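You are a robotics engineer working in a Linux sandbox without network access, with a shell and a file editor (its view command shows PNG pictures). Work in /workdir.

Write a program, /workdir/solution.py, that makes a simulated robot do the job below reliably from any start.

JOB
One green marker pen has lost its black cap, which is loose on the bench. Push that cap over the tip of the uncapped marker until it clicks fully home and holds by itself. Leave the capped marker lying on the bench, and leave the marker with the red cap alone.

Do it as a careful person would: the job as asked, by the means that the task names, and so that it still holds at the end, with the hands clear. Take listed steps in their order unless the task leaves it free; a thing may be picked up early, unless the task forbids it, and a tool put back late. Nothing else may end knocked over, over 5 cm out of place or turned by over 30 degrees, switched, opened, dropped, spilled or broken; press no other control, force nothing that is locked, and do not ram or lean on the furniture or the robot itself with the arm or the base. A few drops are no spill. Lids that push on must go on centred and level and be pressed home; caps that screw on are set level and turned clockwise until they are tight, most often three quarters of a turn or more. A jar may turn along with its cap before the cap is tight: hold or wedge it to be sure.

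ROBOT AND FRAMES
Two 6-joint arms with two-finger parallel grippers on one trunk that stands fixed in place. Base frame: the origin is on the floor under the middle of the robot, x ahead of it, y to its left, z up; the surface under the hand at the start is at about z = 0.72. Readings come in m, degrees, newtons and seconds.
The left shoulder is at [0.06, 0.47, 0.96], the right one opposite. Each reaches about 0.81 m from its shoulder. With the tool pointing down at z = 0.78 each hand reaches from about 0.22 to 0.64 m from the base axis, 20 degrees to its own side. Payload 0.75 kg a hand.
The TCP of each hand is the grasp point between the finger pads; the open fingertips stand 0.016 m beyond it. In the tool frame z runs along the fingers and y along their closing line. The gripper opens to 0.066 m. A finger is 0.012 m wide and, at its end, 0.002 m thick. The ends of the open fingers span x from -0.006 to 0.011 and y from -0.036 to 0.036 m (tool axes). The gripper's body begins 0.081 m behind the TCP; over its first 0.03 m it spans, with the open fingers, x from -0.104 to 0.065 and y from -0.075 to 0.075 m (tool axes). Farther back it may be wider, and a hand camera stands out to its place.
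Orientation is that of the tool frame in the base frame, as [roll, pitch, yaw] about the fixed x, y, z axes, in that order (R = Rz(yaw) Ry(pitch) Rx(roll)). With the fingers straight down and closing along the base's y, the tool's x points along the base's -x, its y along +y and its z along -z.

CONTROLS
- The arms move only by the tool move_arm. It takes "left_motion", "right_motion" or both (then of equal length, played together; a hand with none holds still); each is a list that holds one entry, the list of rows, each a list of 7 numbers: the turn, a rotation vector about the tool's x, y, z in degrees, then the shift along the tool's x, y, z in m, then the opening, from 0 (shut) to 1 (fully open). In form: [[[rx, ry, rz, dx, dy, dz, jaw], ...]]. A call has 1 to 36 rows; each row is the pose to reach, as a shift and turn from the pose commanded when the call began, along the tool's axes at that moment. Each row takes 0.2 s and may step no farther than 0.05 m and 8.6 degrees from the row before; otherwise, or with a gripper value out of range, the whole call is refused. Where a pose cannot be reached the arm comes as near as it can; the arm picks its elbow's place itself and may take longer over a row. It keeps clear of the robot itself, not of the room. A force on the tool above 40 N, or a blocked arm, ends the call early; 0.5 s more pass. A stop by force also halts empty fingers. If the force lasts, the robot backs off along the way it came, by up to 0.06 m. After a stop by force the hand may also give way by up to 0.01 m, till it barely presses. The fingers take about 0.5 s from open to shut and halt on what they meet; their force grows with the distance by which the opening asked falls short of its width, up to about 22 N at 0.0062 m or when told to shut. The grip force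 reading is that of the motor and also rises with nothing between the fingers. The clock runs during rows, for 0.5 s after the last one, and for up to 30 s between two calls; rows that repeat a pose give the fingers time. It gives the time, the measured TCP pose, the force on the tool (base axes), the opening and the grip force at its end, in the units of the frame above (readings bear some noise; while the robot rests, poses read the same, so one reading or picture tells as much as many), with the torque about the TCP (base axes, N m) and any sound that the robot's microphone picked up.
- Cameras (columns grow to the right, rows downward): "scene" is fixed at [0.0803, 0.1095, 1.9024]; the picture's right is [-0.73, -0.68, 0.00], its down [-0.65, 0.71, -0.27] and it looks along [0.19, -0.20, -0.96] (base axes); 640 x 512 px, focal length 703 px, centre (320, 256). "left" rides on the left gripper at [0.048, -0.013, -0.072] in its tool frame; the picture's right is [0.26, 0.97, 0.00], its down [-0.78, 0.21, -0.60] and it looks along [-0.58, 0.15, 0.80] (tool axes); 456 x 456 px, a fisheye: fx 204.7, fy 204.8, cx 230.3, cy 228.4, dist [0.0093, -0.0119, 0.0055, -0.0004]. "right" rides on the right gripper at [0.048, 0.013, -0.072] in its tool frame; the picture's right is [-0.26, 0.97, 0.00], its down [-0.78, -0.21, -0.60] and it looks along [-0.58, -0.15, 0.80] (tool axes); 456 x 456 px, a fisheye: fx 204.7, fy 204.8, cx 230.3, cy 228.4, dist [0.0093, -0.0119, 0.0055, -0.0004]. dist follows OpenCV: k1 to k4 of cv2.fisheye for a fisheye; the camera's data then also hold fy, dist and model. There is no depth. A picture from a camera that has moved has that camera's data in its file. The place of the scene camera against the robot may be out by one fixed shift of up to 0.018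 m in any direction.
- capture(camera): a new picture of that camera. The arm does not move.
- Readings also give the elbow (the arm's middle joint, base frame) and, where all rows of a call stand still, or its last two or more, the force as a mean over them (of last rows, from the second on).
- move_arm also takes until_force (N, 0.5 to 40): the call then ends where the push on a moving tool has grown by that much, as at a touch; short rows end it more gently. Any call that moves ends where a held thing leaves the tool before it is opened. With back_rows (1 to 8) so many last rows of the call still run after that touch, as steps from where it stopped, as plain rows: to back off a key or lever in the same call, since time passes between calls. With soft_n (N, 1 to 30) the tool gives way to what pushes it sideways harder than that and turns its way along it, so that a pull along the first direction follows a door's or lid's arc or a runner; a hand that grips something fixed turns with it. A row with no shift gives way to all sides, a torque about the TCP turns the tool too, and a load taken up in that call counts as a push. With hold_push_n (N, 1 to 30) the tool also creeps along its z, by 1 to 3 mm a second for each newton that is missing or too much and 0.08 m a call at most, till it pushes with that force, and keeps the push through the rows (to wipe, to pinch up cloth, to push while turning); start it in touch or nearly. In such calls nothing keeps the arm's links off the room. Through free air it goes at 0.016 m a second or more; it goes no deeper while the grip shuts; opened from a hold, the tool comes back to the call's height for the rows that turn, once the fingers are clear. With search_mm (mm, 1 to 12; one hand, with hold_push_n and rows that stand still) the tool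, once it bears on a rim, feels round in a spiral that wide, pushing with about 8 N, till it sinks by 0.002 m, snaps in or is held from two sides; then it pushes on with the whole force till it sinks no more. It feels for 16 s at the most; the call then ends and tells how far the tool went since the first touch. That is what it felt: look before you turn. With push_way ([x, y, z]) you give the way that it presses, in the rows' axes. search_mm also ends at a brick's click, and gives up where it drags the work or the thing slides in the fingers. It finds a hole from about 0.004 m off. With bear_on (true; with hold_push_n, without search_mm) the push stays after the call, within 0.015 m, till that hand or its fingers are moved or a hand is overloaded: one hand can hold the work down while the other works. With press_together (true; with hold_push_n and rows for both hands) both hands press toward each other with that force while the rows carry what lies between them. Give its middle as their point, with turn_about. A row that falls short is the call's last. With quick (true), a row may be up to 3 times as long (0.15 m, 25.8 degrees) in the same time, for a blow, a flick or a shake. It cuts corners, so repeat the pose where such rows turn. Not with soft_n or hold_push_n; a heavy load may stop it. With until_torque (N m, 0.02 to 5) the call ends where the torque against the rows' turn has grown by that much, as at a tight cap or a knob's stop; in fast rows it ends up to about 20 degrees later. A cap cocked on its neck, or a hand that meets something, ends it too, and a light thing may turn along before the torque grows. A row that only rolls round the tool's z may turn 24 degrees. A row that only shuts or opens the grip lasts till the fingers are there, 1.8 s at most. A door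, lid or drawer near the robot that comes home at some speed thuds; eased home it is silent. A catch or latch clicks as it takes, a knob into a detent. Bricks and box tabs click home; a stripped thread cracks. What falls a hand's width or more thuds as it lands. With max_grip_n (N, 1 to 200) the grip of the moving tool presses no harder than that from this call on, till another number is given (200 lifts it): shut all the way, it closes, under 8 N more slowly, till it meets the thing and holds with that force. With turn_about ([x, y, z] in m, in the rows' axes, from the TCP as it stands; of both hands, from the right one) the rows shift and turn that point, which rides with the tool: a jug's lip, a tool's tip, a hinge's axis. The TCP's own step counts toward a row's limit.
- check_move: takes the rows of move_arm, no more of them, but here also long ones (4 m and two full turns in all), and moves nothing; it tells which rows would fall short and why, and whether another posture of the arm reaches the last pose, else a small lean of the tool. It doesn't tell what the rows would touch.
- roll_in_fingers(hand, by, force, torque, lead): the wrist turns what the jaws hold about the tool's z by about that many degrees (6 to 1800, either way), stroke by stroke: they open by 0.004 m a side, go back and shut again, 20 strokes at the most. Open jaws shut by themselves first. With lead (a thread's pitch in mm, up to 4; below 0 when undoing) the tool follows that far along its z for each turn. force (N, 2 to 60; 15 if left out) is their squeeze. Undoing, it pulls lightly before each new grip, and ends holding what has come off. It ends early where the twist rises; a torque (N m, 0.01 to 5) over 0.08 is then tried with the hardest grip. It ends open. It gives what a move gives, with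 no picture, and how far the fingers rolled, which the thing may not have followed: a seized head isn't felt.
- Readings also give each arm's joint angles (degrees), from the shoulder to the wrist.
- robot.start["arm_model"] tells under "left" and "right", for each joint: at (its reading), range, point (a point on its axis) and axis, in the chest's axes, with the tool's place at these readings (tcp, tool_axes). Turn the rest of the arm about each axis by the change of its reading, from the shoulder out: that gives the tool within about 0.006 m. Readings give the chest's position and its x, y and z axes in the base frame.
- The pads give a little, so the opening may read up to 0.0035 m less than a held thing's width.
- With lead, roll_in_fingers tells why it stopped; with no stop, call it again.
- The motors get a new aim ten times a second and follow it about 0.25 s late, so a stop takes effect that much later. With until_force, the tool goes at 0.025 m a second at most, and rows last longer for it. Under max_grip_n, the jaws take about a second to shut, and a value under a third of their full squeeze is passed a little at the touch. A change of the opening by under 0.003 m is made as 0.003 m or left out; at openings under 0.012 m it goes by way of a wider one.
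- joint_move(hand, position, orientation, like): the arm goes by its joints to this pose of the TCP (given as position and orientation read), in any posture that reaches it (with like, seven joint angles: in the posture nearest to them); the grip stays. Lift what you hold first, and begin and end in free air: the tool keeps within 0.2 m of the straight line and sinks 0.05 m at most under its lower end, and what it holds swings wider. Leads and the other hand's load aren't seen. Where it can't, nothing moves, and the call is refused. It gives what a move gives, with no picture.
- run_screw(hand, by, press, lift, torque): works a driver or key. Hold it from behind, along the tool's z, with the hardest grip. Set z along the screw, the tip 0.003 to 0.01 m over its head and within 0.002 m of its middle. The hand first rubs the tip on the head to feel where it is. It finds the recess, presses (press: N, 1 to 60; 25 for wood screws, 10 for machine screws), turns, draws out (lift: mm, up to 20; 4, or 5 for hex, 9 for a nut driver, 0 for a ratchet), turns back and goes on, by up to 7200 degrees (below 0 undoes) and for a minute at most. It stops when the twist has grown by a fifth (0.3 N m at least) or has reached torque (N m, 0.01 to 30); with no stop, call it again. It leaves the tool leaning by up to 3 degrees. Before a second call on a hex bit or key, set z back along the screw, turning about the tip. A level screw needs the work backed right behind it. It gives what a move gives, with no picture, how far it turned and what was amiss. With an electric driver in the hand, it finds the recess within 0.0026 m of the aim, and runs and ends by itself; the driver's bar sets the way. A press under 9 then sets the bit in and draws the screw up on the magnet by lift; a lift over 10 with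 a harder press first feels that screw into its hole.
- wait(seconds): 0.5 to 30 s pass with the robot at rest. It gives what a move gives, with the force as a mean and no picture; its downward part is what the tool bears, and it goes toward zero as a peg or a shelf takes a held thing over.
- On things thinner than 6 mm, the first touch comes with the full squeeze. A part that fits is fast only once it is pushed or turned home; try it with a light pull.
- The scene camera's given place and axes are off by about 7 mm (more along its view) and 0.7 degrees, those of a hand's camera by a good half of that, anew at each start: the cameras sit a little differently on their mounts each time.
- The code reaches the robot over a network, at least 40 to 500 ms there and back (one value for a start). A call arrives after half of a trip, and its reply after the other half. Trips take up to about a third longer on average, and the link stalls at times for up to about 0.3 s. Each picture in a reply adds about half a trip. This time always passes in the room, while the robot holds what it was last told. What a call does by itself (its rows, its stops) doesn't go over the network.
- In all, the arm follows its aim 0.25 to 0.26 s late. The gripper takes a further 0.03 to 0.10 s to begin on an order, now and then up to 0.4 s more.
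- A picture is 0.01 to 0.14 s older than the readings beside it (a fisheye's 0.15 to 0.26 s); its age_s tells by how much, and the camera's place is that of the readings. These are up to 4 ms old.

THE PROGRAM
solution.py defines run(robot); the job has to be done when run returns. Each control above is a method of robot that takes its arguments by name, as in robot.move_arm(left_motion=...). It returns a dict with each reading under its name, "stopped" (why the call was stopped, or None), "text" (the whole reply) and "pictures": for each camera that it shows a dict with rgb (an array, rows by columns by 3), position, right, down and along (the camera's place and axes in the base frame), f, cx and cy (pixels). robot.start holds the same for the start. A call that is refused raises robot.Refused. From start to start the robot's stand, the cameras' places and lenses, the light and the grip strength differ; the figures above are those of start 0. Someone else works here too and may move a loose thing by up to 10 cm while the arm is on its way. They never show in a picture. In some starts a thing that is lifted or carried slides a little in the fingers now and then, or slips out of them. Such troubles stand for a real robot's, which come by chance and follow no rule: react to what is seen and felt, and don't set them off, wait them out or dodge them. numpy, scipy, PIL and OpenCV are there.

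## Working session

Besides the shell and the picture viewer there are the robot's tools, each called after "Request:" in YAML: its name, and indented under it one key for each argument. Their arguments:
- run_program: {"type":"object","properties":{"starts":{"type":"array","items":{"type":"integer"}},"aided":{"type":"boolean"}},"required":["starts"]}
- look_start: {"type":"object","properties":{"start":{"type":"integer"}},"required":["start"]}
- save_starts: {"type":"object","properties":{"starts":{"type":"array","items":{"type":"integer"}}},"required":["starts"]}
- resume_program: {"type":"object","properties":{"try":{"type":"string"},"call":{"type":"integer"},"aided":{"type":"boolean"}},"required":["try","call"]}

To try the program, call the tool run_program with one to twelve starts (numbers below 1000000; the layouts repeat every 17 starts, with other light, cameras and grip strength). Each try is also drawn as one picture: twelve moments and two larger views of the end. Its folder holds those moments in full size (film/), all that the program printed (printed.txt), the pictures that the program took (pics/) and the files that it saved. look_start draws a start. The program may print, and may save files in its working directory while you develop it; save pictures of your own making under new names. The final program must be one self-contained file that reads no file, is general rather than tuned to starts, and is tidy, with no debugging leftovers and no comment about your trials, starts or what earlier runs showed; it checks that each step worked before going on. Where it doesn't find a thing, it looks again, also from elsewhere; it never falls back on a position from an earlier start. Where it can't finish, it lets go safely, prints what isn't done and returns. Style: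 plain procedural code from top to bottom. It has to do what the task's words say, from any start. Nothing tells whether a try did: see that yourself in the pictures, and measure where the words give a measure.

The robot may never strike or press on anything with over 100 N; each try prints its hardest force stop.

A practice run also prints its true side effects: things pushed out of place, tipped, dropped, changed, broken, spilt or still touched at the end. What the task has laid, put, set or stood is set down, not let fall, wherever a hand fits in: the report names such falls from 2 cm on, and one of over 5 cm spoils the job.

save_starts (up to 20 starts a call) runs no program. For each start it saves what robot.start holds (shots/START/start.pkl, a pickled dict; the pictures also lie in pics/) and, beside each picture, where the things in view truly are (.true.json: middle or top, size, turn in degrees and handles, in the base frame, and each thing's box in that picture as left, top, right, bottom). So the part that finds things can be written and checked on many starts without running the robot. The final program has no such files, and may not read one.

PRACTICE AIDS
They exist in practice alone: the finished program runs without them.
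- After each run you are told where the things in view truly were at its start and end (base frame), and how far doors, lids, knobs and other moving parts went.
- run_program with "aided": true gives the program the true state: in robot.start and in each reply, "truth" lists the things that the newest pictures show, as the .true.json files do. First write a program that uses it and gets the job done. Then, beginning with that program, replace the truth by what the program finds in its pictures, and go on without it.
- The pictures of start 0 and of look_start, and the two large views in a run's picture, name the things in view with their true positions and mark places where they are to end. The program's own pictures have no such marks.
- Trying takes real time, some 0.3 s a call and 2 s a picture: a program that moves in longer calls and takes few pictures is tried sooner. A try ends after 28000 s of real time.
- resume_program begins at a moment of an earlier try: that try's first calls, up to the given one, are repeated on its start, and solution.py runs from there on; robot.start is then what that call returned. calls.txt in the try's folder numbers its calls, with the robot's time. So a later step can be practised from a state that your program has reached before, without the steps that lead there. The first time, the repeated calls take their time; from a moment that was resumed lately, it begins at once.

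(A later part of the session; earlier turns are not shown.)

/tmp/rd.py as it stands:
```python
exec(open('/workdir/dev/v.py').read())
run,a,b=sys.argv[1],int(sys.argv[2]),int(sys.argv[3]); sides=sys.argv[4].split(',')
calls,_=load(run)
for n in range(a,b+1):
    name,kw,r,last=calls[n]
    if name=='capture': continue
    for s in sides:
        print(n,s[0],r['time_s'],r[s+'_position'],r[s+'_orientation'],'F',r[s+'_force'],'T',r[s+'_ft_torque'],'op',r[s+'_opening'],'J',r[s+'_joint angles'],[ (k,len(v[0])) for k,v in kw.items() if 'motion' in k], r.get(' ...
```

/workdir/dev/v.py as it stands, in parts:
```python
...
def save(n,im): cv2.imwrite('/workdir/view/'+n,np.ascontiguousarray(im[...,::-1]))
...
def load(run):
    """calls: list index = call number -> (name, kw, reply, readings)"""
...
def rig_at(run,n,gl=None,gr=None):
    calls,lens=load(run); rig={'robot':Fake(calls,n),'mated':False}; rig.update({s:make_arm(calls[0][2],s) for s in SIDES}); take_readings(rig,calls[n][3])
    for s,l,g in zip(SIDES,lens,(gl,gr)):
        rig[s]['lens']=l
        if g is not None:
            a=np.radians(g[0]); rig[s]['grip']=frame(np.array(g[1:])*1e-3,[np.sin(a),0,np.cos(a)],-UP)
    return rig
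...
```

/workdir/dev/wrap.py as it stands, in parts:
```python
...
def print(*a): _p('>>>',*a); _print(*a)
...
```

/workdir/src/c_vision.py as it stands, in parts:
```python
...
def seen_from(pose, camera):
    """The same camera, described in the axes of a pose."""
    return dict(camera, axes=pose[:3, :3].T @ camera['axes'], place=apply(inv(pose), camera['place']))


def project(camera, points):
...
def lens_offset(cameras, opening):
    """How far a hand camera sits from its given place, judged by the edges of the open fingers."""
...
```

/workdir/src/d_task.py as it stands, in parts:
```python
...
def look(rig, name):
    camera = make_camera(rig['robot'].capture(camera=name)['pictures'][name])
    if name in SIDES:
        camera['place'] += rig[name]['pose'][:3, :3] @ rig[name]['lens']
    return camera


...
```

Request:
run_program:
  starts: [0,3,6,1,9,10,12,13,14,15]
  aided: true

```text
start 0: the program ran to its end; ended at 214 s after 144 calls; force stops 0; side effects: none; picture: runs/021_start0/film.png
truly, at the start (base frame, m): black-ink marker pen middle [0.359, 0.061, 0.73], turned -53.0 degrees; marker cap middle [0.35, -0.18, 0.744], turned -90.0 degrees; red-ink marker pen middle [0.535, -0.352, 0.73], turned 168.0 degrees; contents card middle [0.56, -0.25, 0.72], turned -104.0 degrees; marker cap middle [0.587, -0.363, 0.731], turned 168.0 degrees; ink pad middle [0.525, -0.11, 0.726], turned -90.0 degrees; rubber stamp middle [0.515, 0.0, 0.759], turned -82.0 degrees; contents card middle [0.505, 0.13, 0.72], turned -86.0 degrees; ink pad lid middle [0.597, -0.11, 0.732], turned to 170.0 degrees (shut 0.0, open 175.0); polythene sleeve middle [0.56, -0.5, 0.72], its own corners [[0.461, -0.435, 0.72], [0.469, -0.575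, 0.72], [0.659, -0.565, 0.72], [0.651, -0.425, 0.72]], 100% lying open; postal scale tare button middle [0.696, -0.178, 0.739], slid to -0.0 (shut 0.0, open 0.002); second bench drawer middle [0.416, -0.37, 0.589], slid to 0.0 (shut 0.0, open 0.32); label roll middle [0.63, 0.2, 0.771], turned -90.0 degrees; first bench drawer middle [0.416, 0.067, 0.589], slid to 0.0 (shut 0.0, open 0.32); print button middle [0.738, 0.075, 0.808], slid to -0.0 (shut 0.0, open 0.003); printer switch middle [0.74, 0.168, 0.809], turned to -10.0 degrees (shut -10.0, open 10.0)
truly, at the end (base frame, m): black-ink marker pen middle [0.345, 0.061, 0.73], turned -10.0 degrees; marker cap middle [0.354, 0.113, 0.73], turned -9.0 degrees; contents card middle [0.505, 0.13, 0.72], turned -86.0 degrees; red-ink marker pen middle [0.535, -0.352, 0.73], turned 168.0 degrees; contents card middle [0.56, -0.25, 0.72], turned -104.0 degrees; ink pad middle [0.525, -0.11, 0.726], turned -90.0 degrees; label roll middle [0.63, 0.2, 0.771], turned -90.0 degrees; marker cap middle [0.587, -0.363, 0.731], turned 168.0 degrees; rubber stamp middle [0.515, 0.0, 0.759], turned -82.0 degrees; ink pad lid middle [0.597, -0.11, 0.732], turned to 170.0 degrees (shut 0.0, open 175.0); second bench drawer middle [0.416, -0.37, 0.589], slid to 0.0 (shut 0.0, open 0.32); first bench drawer middle [0.416, 0.067, 0.589], slid to 0.0 (shut 0.0, open 0.32); polythene sleeve middle [0.56, -0.5, 0.72], its own corners [[0.461, -0.435, 0.72], [0.469, -0.575, 0.72], [0.659, -0.565, 0.72], [0.651, -0.425, 0.72]], 100% lying open; postal scale tare button middle [0.696, -0.178, 0.739], slid to -0.0 (shut 0.0, open 0.002); printer switch middle [0.74, 0.168, 0.809], turned to -10.0 degrees (shut -10.0, open 10.0)
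truly, parts that move: ink pad lid turns from 0 (shut) to 175 (open) degrees: 170 at the start, 170 to 170 on the way, 170 at the end; postal scale tare button slides from 0 (shut) to 2 (open) mm: -0 at the start, -0 to -0 on the way, -0 at the end; second bench drawer slides from 0 (shut) to 320 (open) mm: 0 at the start, 0 to 0 on the way, 0 at the end; first bench drawer slides from 0 (shut) to 320 (open) mm: 0 at the start, 0 to 0 on the way, 0 at the end; print button slides from 0 (shut) to 3 (open) mm: -0 at the start, -0 to -0 on the way, -0 at the end; printer switch turns from -10 (shut) to 10 (open) degrees: -10 at the start, -10 to -10 on the way, -10 at the end
INJECTED mput ['0.36', '-0.03', '80', '-110']
The cap is on and the marker lies on the bench.

start 3: the program ran to its end; ended at 187 s after 124 calls; force stops 0; side effects: none; picture: runs/021_start3/film.png
truly, at the start (base frame, m): black-ink marker pen middle [0.359, 0.061, 0.73], turned -53.0 degrees; marker cap middle [0.35, -0.18, 0.744], turned -90.0 degrees; rubber stamp middle [0.515, 0.0, 0.759], turned -82.0 degrees; contents card middle [0.505, 0.13, 0.72], turned -86.0 degrees; ink pad middle [0.525, -0.11, 0.726], turned -90.0 degrees; contents card middle [0.56, -0.25, 0.72], turned -104.0 degrees; red-ink marker pen middle [0.535, -0.352, 0.73], turned 168.0 degrees; ink pad lid middle [0.597, -0.11, 0.732], turned to 170.0 degrees (shut 0.0, open 175.0); label roll middle [0.63, 0.2, 0.771], turned -90.0 degrees; marker cap middle [0.587, -0.363, 0.731], turned 168.0 degrees; print button middle [0.738, 0.075, 0.808], slid to -0.0 (shut 0.0, open 0.003); first bench drawer middle [0.416, 0.067, 0.589], slid to 0.0 (shut 0.0, open 0.32); printer switch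 middle [0.74, 0.168, 0.809], turned to -10.0 degrees (shut -10.0, open 10.0); polythene sleeve middle [0.56, -0.5, 0.72], its own corners [[0.461, -0.435, 0.72], [0.469, -0.575, 0.72], [0.658, -0.565, 0.72], [0.651, -0.425, 0.72]], 100% lying open; label printer middle [0.819, 0.12, 0.762], turned -90.0 degrees
truly, at the end (base frame, m): black-ink marker pen middle [0.361, 0.058, 0.73], turned -17.0 degrees; marker cap middle [0.373, 0.11, 0.73], turned -14.0 degrees; contents card middle [0.505, 0.13, 0.72], turned -86.0 degrees; red-ink marker pen middle [0.535, -0.352, 0.73], turned 168.0 degrees; contents card middle [0.56, -0.25, 0.72], turned -104.0 degrees; ink pad middle [0.525, -0.11, 0.726], turned -90.0 degrees; label roll middle [0.63, 0.2, 0.771], turned -90.0 degrees; marker cap middle [0.587, -0.363, 0.731], turned 168.0 degrees; rubber stamp middle [0.515, 0.0, 0.759], turned -82.0 degrees; ink pad lid middle [0.597, -0.11, 0.732], turned to 170.0 degrees (shut 0.0, open 175.0); first bench drawer middle [0.416, 0.067, 0.589], slid to 0.0 (shut 0.0, open 0.32); polythene sleeve middle [0.56, -0.5, 0.72], its own corners [[0.461, -0.435, 0.72], [0.469, -0.575, 0.72], [0.658, -0.565, 0.72], [0.651, -0.425, 0.72]], 100% lying open; printer switch middle [0.74, 0.168, 0.809], turned to -10.0 degrees (shut -10.0, open 10.0)
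truly, parts that move: ink pad lid turns from 0 (shut) to 175 (open) degrees: 170 at the start, 170 to 170 on the way, 170 at the end; print button slides from 0 (shut) to 3 (open) mm: -0 at the start, -0 to -0 on the way, -0 at the end; first bench drawer slides from 0 (shut) to 320 (open) mm: 0 at the start, 0 to 0 on the way, 0 at the end; printer switch turns from -10 (shut) to 10 (open) degrees: -10 at the start, -10 to -10 on the way, -10 at the end; postal scale tare button slides from 0 (shut) to 2 (open) mm: -0 at the start, -0 to -0 on the way, -0 at the end
INJECTED mput ['0.37', '0.015', '80', '90']
The cap is on and the marker lies on the bench.

start 6: the program ran to its end; ended at 194 s after 137 calls; force stops 0; side effects: none; picture: runs/021_start6/film.png
truly, at the start (base frame, m): black-ink marker pen middle [0.359, 0.061, 0.73], turned -53.0 degrees; contents card middle [0.505, 0.13, 0.72], turned -86.0 degrees; rubber stamp middle [0.515, 0.0, 0.759], turned -82.0 degrees; marker cap middle [0.35, -0.18, 0.744], turned -90.0 degrees; label roll middle [0.63, 0.2, 0.771], turned -90.0 degrees; red-ink marker pen middle [0.535, -0.352, 0.73], turned 168.0 degrees; ink pad middle [0.525, -0.11, 0.726], turned -90.0 degrees; contents card middle [0.56, -0.25, 0.72], turned -104.0 degrees; first bench drawer middle [0.416, 0.067, 0.589], slid to 0.0 (shut 0.0, open 0.32); print button middle [0.738, 0.075, 0.808], slid to -0.0 (shut 0.0, open 0.003); ink pad lid middle [0.597, -0.11, 0.732], turned to 170.0 degrees (shut 0.0, open 175.0); marker cap middle [0.587, -0.363, 0.731], turned 168.0 degrees; printer switch middle [0.74, 0.168, 0.809], turned to -10.0 degrees (shut -10.0, open 10.0); postal scale tare button middle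 [0.696, -0.178, 0.739], slid to -0.0 (shut 0.0, open 0.002); polythene sleeve middle [0.56, -0.5, 0.72], its own corners [[0.461, -0.435, 0.72], [0.469, -0.575, 0.72], [0.659, -0.565, 0.72], [0.651, -0.425, 0.72]], 100% lying open; label printer middle [0.818, 0.12, 0.762], turned -90.0 degrees
truly, at the end (base frame, m): black-ink marker pen middle [0.355, 0.072, 0.73], turned -171.0 degrees; marker cap middle [0.36, 0.125, 0.731], turned -6.0 degrees; contents card middle [0.505, 0.13, 0.72], turned -86.0 degrees; red-ink marker pen middle [0.535, -0.352, 0.73], turned 168.0 degrees; contents card middle [0.56, -0.25, 0.72], turned -104.0 degrees; ink pad middle [0.525, -0.11, 0.726], turned -90.0 degrees; label roll middle [0.63, 0.2, 0.771], turned -90.0 degrees; marker cap middle [0.587, -0.363, 0.731], turned 168.0 degrees; rubber stamp middle [0.515, 0.0, 0.759], turned -82.0 degrees; ink pad lid middle [0.597, -0.11, 0.732], turned to 170.0 degrees (shut 0.0, open 175.0); second bench drawer middle [0.416, -0.37, 0.589], slid to 0.0 (shut 0.0, open 0.32); first bench drawer middle [0.416, 0.067, 0.589], slid to 0.0 (shut 0.0, open 0.32); polythene sleeve middle [0.56, -0.5, 0.72], its own corners [[0.461, -0.435, 0.72], [0.469, -0.575, 0.72], [0.659, -0.565, 0.72], [0.651, -0.425, 0.72]], 100% lying open; postal scale tare button middle [0.696, -0.178, 0.739], slid to -0.0 (shut 0.0, open 0.002); print button middle [0.738, 0.075, 0.808], slid to -0.0 (shut 0.0, open 0.003)
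truly, parts that move: first bench drawer slides from 0 (shut) to 320 (open) mm: 0 at the start, 0 to 0 on the way, 0 at the end; print button slides from 0 (shut) to 3 (open) mm: -0 at the start, -0 to -0 on the way, -0 at the end; ink pad lid turns from 0 (shut) to 175 (open) degrees: 170 at the start, 170 to 170 on the way, 170 at the end; printer switch turns from -10 (shut) to 10 (open) degrees: -10 at the start, -10 to -10 on the way, -10 at the end; postal scale tare button slides from 0 (shut) to 2 (open) mm: -0 at the start, -0 to -0 on the way, -0 at the end; second bench drawer slides from 0 (shut) to 320 (open) mm: 0 at the start, 0 to 0 on the way, 0 at the end
INJECTED cput ['0.43', '-0.14', '-90']
The cap is on and the marker lies on the bench.

start 1: the program ran to its end; ended at 220 s after 118 calls; force stops 0; side effects: none; picture: runs/021_start1/film.png
truly, at the start (base frame, m): black-ink marker pen middle [0.359, 0.161, 0.73], turned -53.0 degrees; marker cap middle [0.35, -0.08, 0.744], turned -90.0 degrees; rubber stamp middle [0.515, 0.1, 0.759], turned -82.0 degrees; contents card middle [0.505, 0.23, 0.72], turned -86.0 degrees; ink pad middle [0.525, -0.01, 0.726], turned -90.0 degrees; contents card middle [0.56, -0.15, 0.72], turned -104.0 degrees; red-ink marker pen middle [0.535, -0.252, 0.73], turned 168.0 degrees; ink pad lid middle [0.597, -0.01, 0.732], turned to 170.0 degrees (shut 0.0, open 175.0); marker cap middle [0.587, -0.263, 0.731], turned 168.0 degrees; label roll middle [0.63, 0.3, 0.771], turned -90.0 degrees; first bench drawer middle [0.416, 0.167, 0.589], slid to 0.0 (shut 0.0, open 0.32); print button middle [0.738, 0.175, 0.808], slid to -0.0 (shut 0.0, open 0.003); second bench drawer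 middle [0.416, -0.27, 0.589], slid to 0.0 (shut 0.0, open 0.32); printer switch middle [0.74, 0.268, 0.809], turned to -10.0 degrees (shut -10.0, open 10.0); polythene sleeve middle [0.56, -0.4, 0.72], its own corners [[0.461, -0.335, 0.72], [0.469, -0.475, 0.72], [0.658, -0.465, 0.72], [0.651, -0.325, 0.72]], 100% lying open
truly, at the end (base frame, m): black-ink marker pen middle [0.359, 0.158, 0.73], turned -43.0 degrees; marker cap middle [0.366, 0.21, 0.731], turned -8.0 degrees; contents card middle [0.505, 0.23, 0.72], turned -86.0 degrees; red-ink marker pen middle [0.535, -0.252, 0.73], turned 168.0 degrees; rubber stamp middle [0.515, 0.1, 0.759], turned -82.0 degrees; contents card middle [0.56, -0.15, 0.72], turned -104.0 degrees; marker cap middle [0.587, -0.263, 0.731], turned 168.0 degrees; second bench drawer middle [0.416, -0.27, 0.589], slid to 0.0 (shut 0.0, open 0.32); first bench drawer middle [0.416, 0.167, 0.589], slid to 0.0 (shut 0.0, open 0.32); label roll middle [0.63, 0.3, 0.771], turned -90.0 degrees; polythene sleeve middle [0.56, -0.4, 0.72], its own corners [[0.461, -0.335, 0.72], [0.469, -0.475, 0.72], [0.658, -0.465, 0.72], [0.651, -0.325, 0.72]], 100% lying open; ink pad middle [0.525, -0.01, 0.726], turned -90.0 degrees; ink pad lid middle [0.597, -0.01, 0.732], turned to 170.0 degrees (shut 0.0, open 175.0); sponge middle [0.51, -0.56, 0.736]
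truly, parts that move: ink pad lid turns from 0 (shut) to 175 (open) degrees: 170 at the start, 170 to 170 on the way, 170 at the end; first bench drawer slides from 0 (shut) to 320 (open) mm: 0 at the start, 0 to 0 on the way, 0 at the end; print button slides from 0 (shut) to 3 (open) mm: -0 at the start, -0 to -0 on the way, -0 at the end; second bench drawer slides from 0 (shut) to 320 (open) mm: 0 at the start, 0 to 0 on the way, 0 at the end; printer switch turns from -10 (shut) to 10 (open) degrees: -10 at the start, -10 to -10 on the way, -10 at the end; postal scale tare button slides from 0 (shut) to 2 (open) mm: -0 at the start, -0 to -0 on the way, -0 at the end
INJECTED cput ['0.35', '0.01', '-90']
The cap is on and the marker lies on the bench.

start 9: the program ran to its end; ended at 206 s after 123 calls; force stops 0; side effects: none; picture: runs/021_start9/film.png
truly, at the start (base frame, m): black-ink marker pen middle [0.359, 0.061, 0.73], turned -53.0 degrees; contents card middle [0.505, 0.13, 0.72], turned -86.0 degrees; rubber stamp middle [0.515, 0.0, 0.759], turned -82.0 degrees; marker cap middle [0.35, -0.18, 0.744], turned -90.0 degrees; red-ink marker pen middle [0.535, -0.352, 0.73], turned 168.0 degrees; label roll middle [0.63, 0.2, 0.771], turned -90.0 degrees; contents card middle [0.56, -0.25, 0.72], turned -104.0 degrees; marker cap middle [0.587, -0.363, 0.731], turned 168.0 degrees; ink pad middle [0.525, -0.11, 0.726], turned -90.0 degrees; ink pad lid middle [0.597, -0.11, 0.732], turned to 170.0 degrees (shut 0.0, open 175.0); first bench drawer middle [0.416, 0.067, 0.589], slid to 0.0 (shut 0.0, open 0.32); print button middle [0.738, 0.075, 0.808], slid to -0.0 (shut 0.0, open 0.003); printer switch middle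 [0.74, 0.168, 0.809], turned to -10.0 degrees (shut -10.0, open 10.0); postal scale tare button middle [0.696, -0.178, 0.739], slid to -0.0 (shut 0.0, open 0.002); polythene sleeve middle [0.56, -0.5, 0.72], its own corners [[0.461, -0.435, 0.72], [0.469, -0.575, 0.72], [0.659, -0.565, 0.72], [0.651, -0.425, 0.72]], 100% lying open; second bench drawer middle [0.416, -0.37, 0.589], slid to 0.0 (shut 0.0, open 0.32)
truly, at the end (base frame, m): black-ink marker pen middle [0.359, 0.078, 0.73], turned -20.0 degrees; marker cap middle [0.372, 0.13, 0.731], turned 166.0 degrees; contents card middle [0.505, 0.13, 0.72], turned -86.0 degrees; red-ink marker pen middle [0.535, -0.352, 0.73], turned 168.0 degrees; contents card middle [0.56, -0.25, 0.72], turned -104.0 degrees; ink pad middle [0.525, -0.11, 0.726], turned -90.0 degrees; label roll middle [0.63, 0.2, 0.771], turned -90.0 degrees; marker cap middle [0.587, -0.363, 0.731], turned 168.0 degrees; rubber stamp middle [0.515, 0.0, 0.759], turned -82.0 degrees; ink pad lid middle [0.597, -0.11, 0.732], turned to 170.0 degrees (shut 0.0, open 175.0); second bench drawer middle [0.416, -0.37, 0.589], slid to 0.0 (shut 0.0, open 0.32); first bench drawer middle [0.416, 0.067, 0.589], slid to 0.0 (shut 0.0, open 0.32); polythene sleeve middle [0.56, -0.5, 0.72], its own corners [[0.461, -0.435, 0.72], [0.469, -0.575, 0.72], [0.659, -0.565, 0.72], [0.651, -0.425, 0.72]], 100% lying open
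truly, parts that move: ink pad lid turns from 0 (shut) to 175 (open) degrees: 170 at the start, 170 to 170 on the way, 170 at the end; first bench drawer slides from 0 (shut) to 320 (open) mm: 0 at the start, 0 to 0 on the way, 0 at the end; print button slides from 0 (shut) to 3 (open) mm: -0 at the start, -0 to -0 on the way, -0 at the end; printer switch turns from -10 (shut) to 10 (open) degrees: -10 at the start, -10 to -10 on the way, -10 at the end; postal scale tare button slides from 0 (shut) to 2 (open) mm: -0 at the start, -0 to -0 on the way, -0 at the end; second bench drawer slides from 0 (shut) to 320 (open) mm: 0 at the start, 0 to 0 on the way, 0 at the end
INJECTED cappark 0.0
Trouble: the cap slipped out.
INJECTED flip
INJECTED flip
The cap is on and the marker lies on the bench.

start 10: the program ran to its end; ended at 270 s after 132 calls; force stops 0; side effects: none; picture: runs/021_start10/film.png
truly, at the start (base frame, m): black-ink marker pen middle [0.359, 0.161, 0.73], turned -53.0 degrees; marker cap middle [0.35, -0.08, 0.744], turned -90.0 degrees; contents card middle [0.505, 0.23, 0.72], turned -86.0 degrees; rubber stamp middle [0.515, 0.1, 0.759], turned -82.0 degrees; label roll middle [0.63, 0.3, 0.771], turned -90.0 degrees; ink pad middle [0.525, -0.01, 0.726], turned -90.0 degrees; printer switch middle [0.74, 0.268, 0.809], turned to -10.0 degrees (shut -10.0, open 10.0); print button middle [0.738, 0.175, 0.808], slid to -0.0 (shut 0.0, open 0.003); contents card middle [0.56, -0.15, 0.72], turned -104.0 degrees; red-ink marker pen middle [0.535, -0.252, 0.73], turned 168.0 degrees; ink pad lid middle [0.597, -0.01, 0.732], turned to 170.0 degrees (shut 0.0, open 175.0); label printer middle [0.819, 0.22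, 0.762], turned -90.0 degrees; marker cap middle [0.587, -0.263, 0.731], turned 168.0 degrees; label printer lid middle [0.852, 0.22, 0.83], turned to -0.0 degrees (shut 0.0, open 100.0)
truly, at the end (base frame, m): black-ink marker pen middle [0.356, 0.16, 0.73], turned -135.0 degrees; marker cap middle [0.364, 0.213, 0.731], turned 172.0 degrees; contents card middle [0.505, 0.23, 0.72], turned -86.0 degrees; red-ink marker pen middle [0.535, -0.252, 0.73], turned 168.0 degrees; rubber stamp middle [0.515, 0.1, 0.759], turned -82.0 degrees; contents card middle [0.56, -0.15, 0.72], turned -104.0 degrees; marker cap middle [0.587, -0.263, 0.731], turned 168.0 degrees; label roll middle [0.63, 0.3, 0.771], turned -90.0 degrees; polythene sleeve middle [0.56, -0.4, 0.72], its own corners [[0.461, -0.335, 0.72], [0.469, -0.475, 0.72], [0.658, -0.465, 0.72], [0.651, -0.325, 0.72]], 100% lying open; ink pad middle [0.525, -0.01, 0.726], turned -90.0 degrees; ink pad lid middle [0.597, -0.01, 0.732], turned to 170.0 degrees (shut 0.0, open 175.0); sponge middle [0.51, -0.56, 0.736]
truly, parts that move: printer switch turns from -10 (shut) to 10 (open) degrees: -10 at the start, -10 to -10 on the way, -10 at the end; print button slides from 0 (shut) to 3 (open) mm: -0 at the start, -0 to -0 on the way, -0 at the end; ink pad lid turns from 0 (shut) to 175 (open) degrees: 170 at the start, 170 to 170 on the way, 170 at the end; label printer lid turns from 0 (shut) to 100 (open) degrees: -0 at the start, -0 to -0 on the way, -0 at the end; postal scale tare button slides from 0 (shut) to 2 (open) mm: -0 at the start, -0 to -0 on the way, -0 at the end
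INJECTED capnear 0.0
Trouble: the cap slipped out.
The cap is on and the marker lies on the bench.

start 12: the program ran to its end; ended at 368 s after 214 calls; force stops 9, the hardest at 48 N; side effects: none; picture: runs/021_start12/film.png
truly, at the start (base frame, m): black-ink marker pen middle [0.359, 0.111, 0.73], turned -53.0 degrees; marker cap middle [0.35, -0.13, 0.744], turned -90.0 degrees; ink pad middle [0.525, -0.06, 0.726], turned -90.0 degrees; rubber stamp middle [0.515, 0.05, 0.759], turned -82.0 degrees; contents card middle [0.505, 0.18, 0.72], turned -86.0 degrees; contents card middle [0.56, -0.2, 0.72], turned -104.0 degrees; red-ink marker pen middle [0.535, -0.302, 0.73], turned 168.0 degrees; ink pad lid middle [0.597, -0.06, 0.732], turned to 170.0 degrees (shut 0.0, open 175.0); label roll middle [0.63, 0.25, 0.771], turned -90.0 degrees; marker cap middle [0.587, -0.313, 0.731], turned 168.0 degrees
truly, at the end (base frame, m): black-ink marker pen middle [0.359, 0.111, 0.73], turned -53.0 degrees; marker cap middle [0.36, -0.129, 0.744], turned -92.0 degrees; contents card middle [0.505, 0.18, 0.72], turned -86.0 degrees; red-ink marker pen middle [0.535, -0.302, 0.73], turned 168.0 degrees; contents card middle [0.56, -0.2, 0.72], turned -104.0 degrees; rubber stamp middle [0.515, 0.05, 0.759], turned -82.0 degrees; ink pad middle [0.525, -0.06, 0.726], turned -90.0 degrees; marker cap middle [0.587, -0.313, 0.731], turned 168.0 degrees; label roll middle [0.63, 0.25, 0.771], turned -90.0 degrees; second bench drawer middle [0.416, -0.32, 0.589], slid to 0.0 (shut 0.0, open 0.32); first bench drawer middle [0.416, 0.117, 0.589], slid to 0.0 (shut 0.0, open 0.32); polythene sleeve middle [0.56, -0.45, 0.72],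 its own corners [[0.461, -0.385, 0.72], [0.469, -0.525, 0.72], [0.658, -0.515, 0.72], [0.651, -0.375, 0.72]], 100% lying open; ink pad lid middle [0.597, -0.06, 0.732], turned to 170.0 degrees (shut 0.0, open 175.0); postal scale tare button middle [0.696, -0.128, 0.739], slid to -0.0 (shut 0.0, open 0.002); print button middle [0.738, 0.125, 0.808], slid to -0.0 (shut 0.0, open 0.003); sponge middle [0.51, -0.61, 0.736]
truly, parts that move: ink pad lid turns from 0 (shut) to 175 (open) degrees: 170 at the start, 170 to 170 on the way, 170 at the end; second bench drawer slides from 0 (shut) to 320 (open) mm: 0 at the start, 0 to 0 on the way, 0 at the end; first bench drawer slides from 0 (shut) to 320 (open) mm: 0 at the start, 0 to 0 on the way, 0 at the end; printer switch turns from -10 (shut) to 10 (open) degrees: -10 at the start, -10 to -10 on the way, -10 at the end; print button slides from 0 (shut) to 3 (open) mm: -0 at the start, -0 to -0 on the way, -0 at the end; postal scale tare button slides from 0 (shut) to 2 (open) mm: -0 at the start, -0 to -0 on the way, -0 at the end
Trouble: stopped in row 2 (left hand): the force on the tool passed its limit at 43 N (the readings are from after the stop); the commanded pose is now the measured one.
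Trouble: stopped in row 2 (left hand): the force on the tool passed its limit at 48 N (the readings are from after the stop); the commanded pose is now the measured one.
Trouble: stopped in row 2 (left hand): the force on the tool passed its limit at 40 N (the readings are from after the stop); the commanded pose is now the measured one.
Trouble: stopped in row 2 (left hand): the force on the tool passed its limit at 40 N (the readings are from after the stop); the commanded pose is now the measured one.
Trouble: stopped in row 2 (left hand): the force on the tool passed its limit at 40 N (the readings are from after the stop); the commanded pose is now the measured one.
Trouble: stopped in row 2 (left hand): the force on the tool passed its limit at 40 N (the readings are from after the stop); the commanded pose is now the measured one.
Trouble: stopped in row 2 (left hand): the force on the tool passed its limit at 44 N (the readings are from after the stop); the commanded pose is now the measured one.
Trouble: stopped in row 2 (left hand): the force on the tool passed its limit at 44 N (the readings are from after the stop); the commanded pose is now the measured one.
Trouble: stopped in row 2 (left hand): the force on the tool passed its limit at 48 N (the readings are from after the stop); the commanded pose is now the measured one.
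Not done: the cap is not on the marker.

start 13: the program ran to its end; ended at 181 s after 117 calls; force stops 0; side effects: none; picture: runs/021_start13/film.png
truly, at the start (base frame, m): black-ink marker pen middle [0.359, 0.111, 0.73], turned -53.0 degrees; contents card middle [0.505, 0.18, 0.72], turned -86.0 degrees; marker cap middle [0.35, -0.13, 0.744], turned -90.0 degrees; rubber stamp middle [0.515, 0.05, 0.759], turned -82.0 degrees; label roll middle [0.63, 0.25, 0.771], turned -90.0 degrees; red-ink marker pen middle [0.535, -0.302, 0.73], turned 168.0 degrees; contents card middle [0.56, -0.2, 0.72], turned -104.0 degrees; ink pad middle [0.525, -0.06, 0.726], turned -90.0 degrees; marker cap middle [0.587, -0.313, 0.731], turned 168.0 degrees; print button middle [0.738, 0.125, 0.808], slid to -0.0 (shut 0.0, open 0.003); printer switch middle [0.74, 0.218, 0.809], turned to -10.0 degrees (shut -10.0, open 10.0); ink pad lid middle [0.597, -0.06, 0.732], turned to 170.0 degrees (shut 0.0, open 175.0)
truly, at the end (base frame, m): black-ink marker pen middle [0.36, 0.108, 0.73], turned 0.0 degrees; marker cap middle [0.366, 0.16, 0.731], turned -7.0 degrees; contents card middle [0.505, 0.18, 0.72], turned -86.0 degrees; red-ink marker pen middle [0.535, -0.302, 0.73], turned 168.0 degrees; contents card middle [0.56, -0.2, 0.72], turned -104.0 degrees; rubber stamp middle [0.515, 0.05, 0.759], turned -82.0 degrees; marker cap middle [0.587, -0.313, 0.731], turned 168.0 degrees; ink pad middle [0.525, -0.06, 0.726], turned -90.0 degrees; label roll middle [0.63, 0.25, 0.771], turned -90.0 degrees; polythene sleeve middle [0.56, -0.45, 0.72], its own corners [[0.461, -0.385, 0.72], [0.469, -0.525, 0.72], [0.658, -0.515, 0.72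], [0.651, -0.375, 0.72]], 100% lying open; ink pad lid middle [0.597, -0.06, 0.732], turned to 170.0 degrees (shut 0.0, open 175.0); postal scale tare button middle [0.696, -0.128, 0.739], slid to -0.0 (shut 0.0, open 0.002); sponge middle [0.51, -0.61, 0.736]
truly, parts that move: print button slides from 0 (shut) to 3 (open) mm: -0 at the start, -0 to -0 on the way, -0 at the end; printer switch turns from -10 (shut) to 10 (open) degrees: -10 at the start, -10 to -10 on the way, -10 at the end; ink pad lid turns from 0 (shut) to 175 (open) degrees: 170 at the start, 170 to 170 on the way, 170 at the end; postal scale tare button slides from 0 (shut) to 2 (open) mm: -0 at the start, -0 to -0 on the way, -0 at the end
INJECTED mnear 0.0
Trouble: the marker slipped out.
The cap is on and the marker lies on the bench.

start 14: the program ran to its end; ended at 148 s after 81 calls; force stops 0; side effects: none; picture: runs/021_start14/film.png
truly, at the start (base frame, m): black-ink marker pen middle [0.359, 0.111, 0.73], turned -53.0 degrees; marker cap middle [0.35, -0.13, 0.744], turned -90.0 degrees; red-ink marker pen middle [0.535, -0.302, 0.73], turned 168.0 degrees; contents card middle [0.56, -0.2, 0.72], turned -104.0 degrees; ink pad middle [0.525, -0.06, 0.726], turned -90.0 degrees; rubber stamp middle [0.515, 0.05, 0.759], turned -82.0 degrees; marker cap middle [0.587, -0.313, 0.731], turned 168.0 degrees; ink pad lid middle [0.597, -0.06, 0.732], turned to 170.0 degrees (shut 0.0, open 175.0); contents card middle [0.505, 0.18, 0.72], turned -86.0 degrees; second bench drawer middle [0.416, -0.32, 0.589], slid to 0.0 (shut 0.0, open 0.32); polythene sleeve middle [0.56, -0.45, 0.72], its own corners [[0.461, -0.385, 0.72], [0.469, -0.525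, 0.72], [0.658, -0.515, 0.72], [0.651, -0.375, 0.72]], 100% lying open; label roll middle [0.63, 0.25, 0.771], turned -90.0 degrees; first bench drawer middle [0.416, 0.117, 0.589], slid to 0.0 (shut 0.0, open 0.32)
truly, at the end (base frame, m): black-ink marker pen middle [0.359, 0.109, 0.73], turned -17.0 degrees; marker cap middle [0.367, 0.162, 0.731], turned -9.0 degrees; contents card middle [0.505, 0.18, 0.72], turned -86.0 degrees; red-ink marker pen middle [0.535, -0.302, 0.73], turned 168.0 degrees; contents card middle [0.56, -0.2, 0.72], turned -104.0 degrees; rubber stamp middle [0.515, 0.05, 0.759], turned -82.0 degrees; marker cap middle [0.587, -0.313, 0.731], turned 168.0 degrees; ink pad middle [0.525, -0.06, 0.726], turned -90.0 degrees; label roll middle [0.63, 0.25, 0.771], turned -90.0 degrees; second bench drawer middle [0.416, -0.32, 0.589], slid to 0.0 (shut 0.0, open 0.32); first bench drawer middle [0.416, 0.117, 0.589], slid to 0.0 (shut 0.0, open 0.32); polythene sleeve middle [0.56, -0.45, 0.72], its own corners [[0.461, -0.385, 0.72], [0.469, -0.525, 0.72], [0.658, -0.515, 0.72], [0.651, -0.375, 0.72]], 100% lying open; ink pad lid middle [0.597, -0.06, 0.732], turned to 170.0 degrees (shut 0.0, open 175.0); postal scale tare button middle [0.696, -0.128, 0.739], slid to -0.0 (shut 0.0, open 0.002); sponge middle [0.51, -0.61, 0.736]
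truly, parts that move: ink pad lid turns from 0 (shut) to 175 (open) degrees: 170 at the start, 170 to 170 on the way, 170 at the end; second bench drawer slides from 0 (shut) to 320 (open) mm: 0 at the start, 0 to 0 on the way, 0 at the end; first bench drawer slides from 0 (shut) to 320 (open) mm: 0 at the start, 0 to 0 on the way, 0 at the end; printer switch turns from -10 (shut) to 10 (open) degrees: -10 at the start, -10 to -10 on the way, -10 at the end; print button slides from 0 (shut) to 3 (open) mm: -0 at the start, -0 to -0 on the way, -0 at the end; postal scale tare button slides from 0 (shut) to 2 (open) mm: -0 at the start, -0 to -0 on the way, -0 at the end
INJECTED capon 0.0202
The cap is on and the marker lies on the bench.

start 15: the program ran to its end; ended at 321 s after 190 calls; force stops 0; side effects: marker was pushed out of place; picture: runs/021_start15/film.png
truly, at the start (base frame, m): black-ink marker pen middle [0.359, 0.111, 0.73], turned -53.0 degrees; marker cap middle [0.35, -0.13, 0.744], turned -90.0 degrees; rubber stamp middle [0.515, 0.05, 0.759], turned -82.0 degrees; contents card middle [0.505, 0.18, 0.72], turned -86.0 degrees; red-ink marker pen middle [0.535, -0.302, 0.73], turned 168.0 degrees; contents card middle [0.56, -0.2, 0.72], turned -104.0 degrees; ink pad middle [0.525, -0.06, 0.726], turned -90.0 degrees; marker cap middle [0.587, -0.313, 0.731], turned 168.0 degrees; ink pad lid middle [0.597, -0.06, 0.732], turned to 170.0 degrees (shut 0.0, open 175.0); label roll middle [0.63, 0.25, 0.771], turned -90.0 degrees; first bench drawer middle [0.416, 0.117, 0.589], slid to 0.0 (shut 0.0, open 0.32); postal scale tare button middle [0.696, -0.128, 0.739], slid to -0.0 (shut 0.0, open 0.002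); print button middle [0.738, 0.125, 0.808], slid to -0.0 (shut 0.0, open 0.003); polythene sleeve middle [0.56, -0.45, 0.72], its own corners [[0.461, -0.385, 0.72], [0.469, -0.525, 0.72], [0.659, -0.515, 0.72], [0.651, -0.375, 0.72]], 100% lying open
truly, at the end (base frame, m): black-ink marker pen middle [0.333, 0.068, 0.731], turned -88.0 degrees; marker cap middle [0.28, 0.066, 0.731], turned 91.0 degrees; contents card middle [0.505, 0.18, 0.72], turned -86.0 degrees; red-ink marker pen middle [0.535, -0.302, 0.73], turned 168.0 degrees; contents card middle [0.56, -0.2, 0.72], turned -104.0 degrees; rubber stamp middle [0.515, 0.05, 0.759], turned -82.0 degrees; ink pad middle [0.525, -0.06, 0.726], turned -90.0 degrees; marker cap middle [0.587, -0.313, 0.731], turned 168.0 degrees; label roll middle [0.63, 0.25, 0.771], turned -90.0 degrees; second bench drawer middle [0.416, -0.32, 0.589], slid to 0.0 (shut 0.0, open 0.32); first bench drawer middle [0.416, 0.117, 0.589], slid to 0.0 (shut 0.0, open 0.32); polythene sleeve middle [0.56, -0.45, 0.72], its own corners [[0.461, -0.385, 0.72], [0.469, -0.525, 0.72], [0.659, -0.515, 0.72], [0.651, -0.375, 0.72]], 100% lying open; ink pad lid middle [0.597, -0.06, 0.732], turned to 170.0 degrees (shut 0.0, open 175.0); postal scale tare button middle [0.696, -0.128, 0.739], slid to -0.0 (shut 0.0, open 0.002)
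truly, parts that move: ink pad lid turns from 0 (shut) to 175 (open) degrees: 170 at the start, 170 to 170 on the way, 170 at the end; first bench drawer slides from 0 (shut) to 320 (open) mm: 0 at the start, 0 to 0 on the way, 0 at the end; postal scale tare button slides from 0 (shut) to 2 (open) mm: -0 at the start, -0 to -0 on the way, -0 at the end; print button slides from 0 (shut) to 3 (open) mm: -0 at the start, -0 to -0 on the way, -0 at the end; second bench drawer slides from 0 (shut) to 320 (open) mm: 0 at the start, 0 to 0 on the way, 0 at the end; printer switch turns from -10 (shut) to 10 (open) degrees: -10 at the start, -10 to -10 on the way, -10 at the end
INJECTED ccarry 0.0
Trouble: the marker slipped out.
Trouble: the marker is no longer under the hand.
Trouble: the marker is no longer under the hand.
Trouble: the marker is no longer under the hand.
Trouble: the marker is no longer under the hand.
Trouble: the marker is no longer under the hand.
Trouble: the marker is no longer under the hand.
Trouble: the marker is no longer under the hand.
Trouble: the marker is no longer under the hand.
Not done: the capped marker was not seen back in its place.
```

```bash
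cd /workdir && head -24 runs/021_start12/trace.txt | cut -c1-220; python /tmp/rd.py 021_start12 18 40 left | cut -c1-220; echo; cat runs/021_start15/trace.txt | cut -c1-220 | awk '/INJECTED/{f=1} f' | head -16
```

```text
  4.8 #3    truth b[0.359, 0.111, 0.73] t90 m[0.35, -0.13, 0.744] t0
  4.8 #3 calibrate [-3.9, -1.8, 9.4]
  4.8 #4 calibrate [-2.8, 1.9, 1.8]
  4.8 #6 survey cap [(2.59, [0.346, -0.141, 0.725], [0.0, 0.0, -1.0]), (1.15, [0.357, -0.125, 0.737], [0.6, 0.8, -0.0])]
 15.4 #9 survey cap [(2.45, [0.347, -0.132, 0.719], [-0.0, -0.0, -1.0]), (0.97, [0.326, 0.06, 0.714], [0.2, -0.1, -1.0])]
 26.4 #17    truth b[0.359, 0.111, 0.73] t90 m[0.352, -0.131, 0.744] t1
 26.4 #17 check_grip cap ang 27 at [10.7, -0.7, 35.1] 0.85
 28.3 #18 take right [0.351, -0.13, 0.718] [-0.003, -0.063, -0.998]
 34.0 #20    truth b[0.359, 0.111, 0.73] t90 m[0.343, -0.222, 0.781] t73
 34.0 #21 survey marker [(2.42, [0.366, 0.122, 0.707], [0.1, 1.0, -0.0]), (1.26, [0.358, 0.035, 0.7], [-0.1, -1.0, -0.0])]
 41.9 #23    truth b[0.359, 0.111, 0.73] t90 m[0.342, -0.222, 0.781] t73
 41.9 #24 survey marker [(2.26, [0.353, 0.141, 0.715], [0.1, 1.0, -0.0])]
 45.9 #26    truth b[0.359, 0.111, 0.73] t90 m[0.341, -0.222, 0.781] t73
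 47.5 #28    truth b[0.359, 0.111, 0.73] t90 m[0.341, -0.222, 0.78] t73
 49.8 #31    truth b[0.359, 0.111, 0.73] t90 m[0.341, -0.222, 0.781] t73
 51.0 #32 ['stopped in row 2 (left hand): the force on the tool passed its limit at 43 N (the readings are from after the stop); the commanded pose is now the measured one']
 51.0 >>> Trouble: stopped in row 2 (left hand): the force on the tool passed its limit at 43 N (the readings are from after the stop); the commanded pose is now the measured one.
 59.5 #37    truth b[0.359, 0.111, 0.73] t90 m[0.343, -0.224, 0.78] t72
 59.5 #38 survey marker [(2.47, [0.362, 0.125, 0.716], [0.1, 1.0, -0.0]), (1.3, [0.351, 0.057, 0.723], [-0.1, -1.0, 0.1])]
 66.9 #40    truth b[0.359, 0.111, 0.73] t90 m[0.342, -0.225, 0.78] t72
 66.9 #41 survey marker [(2.23, [0.352, 0.141, 0.717], [0.1, 1.0, -0.0]), (1.24, [0.343, 0.072, 0.719], [-0.1, -1.0, 0.1])]
 76.5 #47 ['stopped in row 2 (left hand): the force on the tool passed its limit at 48 N (the readings are from after the stop); the commanded pose is now the measured one']
 76.5 >>> Trouble: stopped in row 2 (left hand): the force on the tool passed its limit at 48 N (the readings are from after the stop); the commanded pose is now the measured one.
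 85.0 #52    truth b[0.359, 0.111, 0.73] t90 m[0.345, -0.225, 0.781] t72
18 l 28.3 [0.329, 0.2417, 0.8943] [179.7, -0.6, 179.8] F [-1.9, 1.8, 2.1] T [0.02, -0.03, 0.03] op 0.066 J [40.2, 7.5, 0.0, 113.7, 0.2, 59.4, 39.9] [('right_motion', 4)] None
19 l 34.0 [0.3288, 0.2417, 0.8941] [179.7, -0.6, 179.8] F [-1.4, 1.7, 1.8] T [-0.02, -0.04, 0.02] op 0.066 J [40.2, 7.6, 0.0, 113.7, 0.2, 59.4, 39.9] [('right_motion', 25)] None
22 l 41.9 [0.3644, 0.085, 0.7969] [179.8, -20.0, 83.4] F [-12.8, 20.3, 3.3] T [-0.44, -0.1, -0.03] op 0.066 J [56.8, 49.7, 0.0, 64.6, -12.9, 81.4, -36.1] [('left_motion', 21)] None
25 l 45.9 [0.3467, 0.1034, 0.7645] [-180.0, -17.5, 81.2] F [11.7, -19.7, -7.9] T [0.31, 0.09, 0.04] op 0.0461 J [56.9, 46.8, 0.0, 77.1, -12.4, 69.8, -36.2] [('left_motion', 6)] None
27 l 47.5 [0.3493, 0.1048, 0.7411] [179.8, -23.0, 83.1] F [-10.6, 19.2, 5.0] T [-0.41, -0.1, -0.06] op 0.0461 J [57.8, 52.9, 0.0, 71.2, -15.0, 74.6, -32.8] [('left_motion', 4)] None
29 l 48.8 [0.3505, 0.104, 0.7367] [-179.8, -21.9, 82.0] F [-1.3, -3.5, 22.2] T [0.66, 0.63, 0.01] op 0.0466 J [57.5, 53.0, 0.0, 71.7, -14.6, 73.0, -34.1] [('left_motion', 2)] None
30 l 49.8 [0.3509, 0.1038, 0.7368] [-179.8, -21.8, 82.0] F [-3.9, -3.4, 35.6] T [1.04, 1.22, -0.19] op 0.0474 J [57.4, 53.0, 0.0, 71.7, -14.5, 72.8, -34.1] [('left_motion', 2)] None
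32 l 51.0 [0.3504, 0.1038, 0.7368] [-179.5, -21.7, 81.8] F [3.2, -8.6, 2.7] T [-0.24, 0.13, -0.06] op 0.0466 J [57.4, 53.0, 0.0, 71.7, -14.3, 73.0, -34.4] [('left_motion', 2)] None
33 l 51.8 [0.3503, 0.1039, 0.7368] [-179.5, -21.7, 81.8] F [2.1, -5.6, 3.5] T [0.24, 0.21, 0.01] op 0.0464 J [57.4, 53.0, 0.0, 71.7, -14.3, 73.0, -34.4] [('right_motion', 1)] None
34 l 53.8 [0.3499, 0.105, 0.7922] [-179.2, -22.2, 81.8] F [-1.0, 3.5, -8.4] T [-0.3, -0.18, -0.05] op 0.0461 J [57.4, 46.8, 0.0, 72.0, -14.0, 79.2, -35.9] [('left_motion', 7)] None
35 l 58.7 [0.329, 0.2381, 0.9042] [-178.9, 0.6, -180.0] F [11.2, -11.7, -1.0] T [0.27, 0.25, -0.12] op 0.066 J [40.5, 5.9, 0.0, 113.7, 0.6, 59.2, 40.2] [('left_motion', 21)] None
36 l 59.5 [0.3288, 0.2384, 0.9042] [-178.9, 0.6, -179.9] F [11.2, -11.4, -0.8] T [0.27, 0.23, -0.06] op 0.066 J [40.5, 5.9, 0.0, 113.7, 0.6, 59.2, 40.2] [('right_motion', 1)] None
39 l 66.9 [0.3572, 0.0916, 0.7998] [-179.8, -18.1, 81.7] F [-12.1, 20.6, 1.9] T [-0.4, -0.13, 0.0] op 0.066 J [56.7, 46.3, 0.0, 70.3, -12.0, 77.5, -37.6] [('left_motion', 21)] None

110.8 >>> INJECTED ccarry 0.0
115.8 >>> Trouble: the marker slipped out.
124.5 #72    truth b[0.333, 0.068, 0.731] t90 m[0.28, 0.066, 0.731] t90
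124.5 #73 survey capped [(2.19, [0.302, 0.064, 0.731], [-1.0, 0.0, 0.0])]
124.5 #75 survey capped [(2.22, [0.302, 0.064, 0.731], [-1.0, 0.0, 0.0])]
137.3 #78 survey capped [(0.97, [0.309, 0.063, 0.734], [-1.0, -0.1, 0.1])]
145.6 >>> Trouble: the marker is no longer under the hand.
151.0 #86 survey capped [(2.22, [0.302, 0.064, 0.731], [-1.0, 0.0, 0.0])]
151.0 #88 survey capped [(2.2, [0.302, 0.064, 0.729], [-1.0, 0.0, 0.0])]
162.3 #91 survey capped [(1.0, [0.309, 0.063, 0.734], [-1.0, -0.1, 0.1])]
169.4 >>> Trouble: the marker is no longer under the hand.
174.8 #99 survey capped [(2.21, [0.302, 0.065, 0.731], [-1.0, 0.0, 0.0])]
174.8 #101 survey capped [(2.23, [0.302, 0.064, 0.73], [-1.0, 0.0, 0.0])]
184.1 #104 survey capped [(1.01, [0.309, 0.063, 0.736], [-1.0, -0.1, 0.0])]
192.9 >>> Trouble: the marker is no longer under the hand.
198.2 #114 survey capped [(2.22, [0.302, 0.064, 0.73], [-1.0, 0.0, 0.0])]
```

View /workdir/runs/021_start12/film.png

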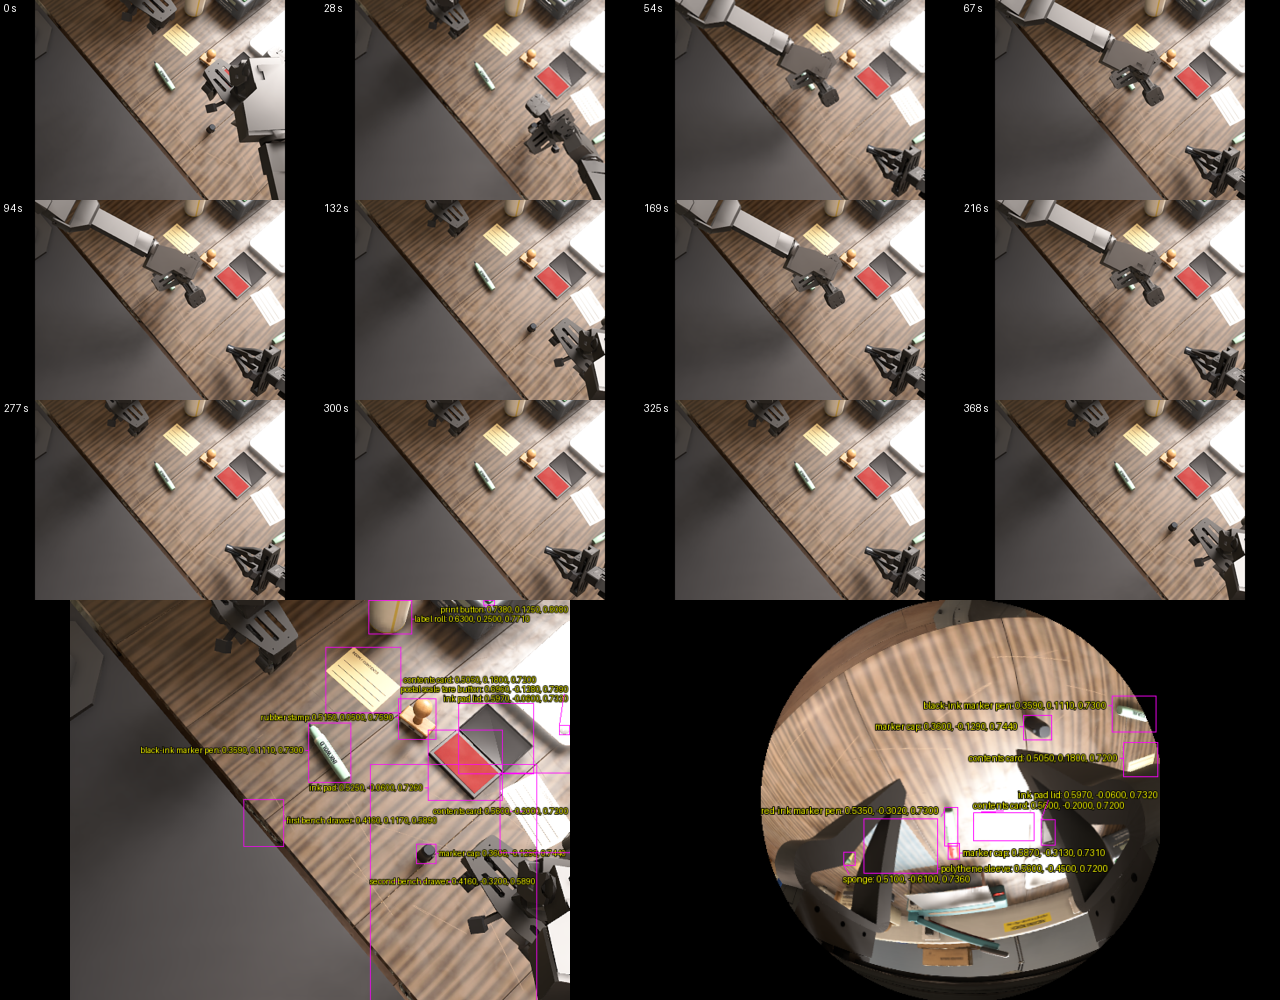

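```bash
cd /workdir && for d in runs/01[569]* runs/02*; do echo -n "$(basename $d) "; grep calibrate $d/trace.txt | sed 's/.*calibrate//' | tr '\n' ' '; echo; done | sort -t_ -k2,2V | column -c 200
cat > /tmp/cal.py <<'EOF'
exec(open('/workdir/dev/v.py').read())
def cal_inputs(run,side):
    calls,lens=load(run); n=[i for i,c in enumerate(calls) if c[0]=='capture' and c[1]['camera']==side][0]
    rig=rig_at(run,n); rig[side]['lens']=np.zeros(3)
    cam=seen_from(rig[side]['pose'],look(rig,side)); first=dict(cam,rgb=calls[0][2]['pictures'][side]['rgb'])
    return [cam,first],rig[side]['opening']
def finger_pts(opening):
    P=[]
    for sign in (-1,1):
        for corner, way, distances, sense in [((0.0073, opening / 2 + 0.0024, 0.016), (0.2, 0.43, -1), range(2, 22, 2), 1),((0.0073, opening / 2, 0.016), (-1, 0, 0), np.arange(1.5, 9), -1),((-0.0023, opening / 2, 0.016), (-0.37, 0.103, -1), range(3, 30, 3), -1)]:
            corner, way = np.multiply([corner, way], [1, sign, 1]); P+=[corner+1e-3*d*way for d in distances]
    return np.array(P)
if __name__=='__main__':
    rows=[]
    for run in sys.argv[1:]:
        cams,op=cal_inputs(run,'left'); off=lens_offset(cams,op); print(run,off*1e3)
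        ims=[]
        for rgb in [c['rgb'] for c in cams]:
            im=cv2.resize(rgb,None,fx=2,fy=2,interpolation=cv2.INTER_CUBIC)
            for q in project(cams[0],finger_pts(op)-off): cv2.circle(im,tuple(map(int,(q+.5)*2)),2,(255,0,0),-1)
            ims.append(im[300:640,160:780])
        rows.append(np.hstack(ims))
    save('t9.png',np.vstack(rows))
EOF
python /tmp/cal.py 021_start12 015_start12
```

```text
021_start12 [-3.887 -1.844  9.389]
015_start12 [ 2.063  1.322 -3.473]bash: column: command not found
```

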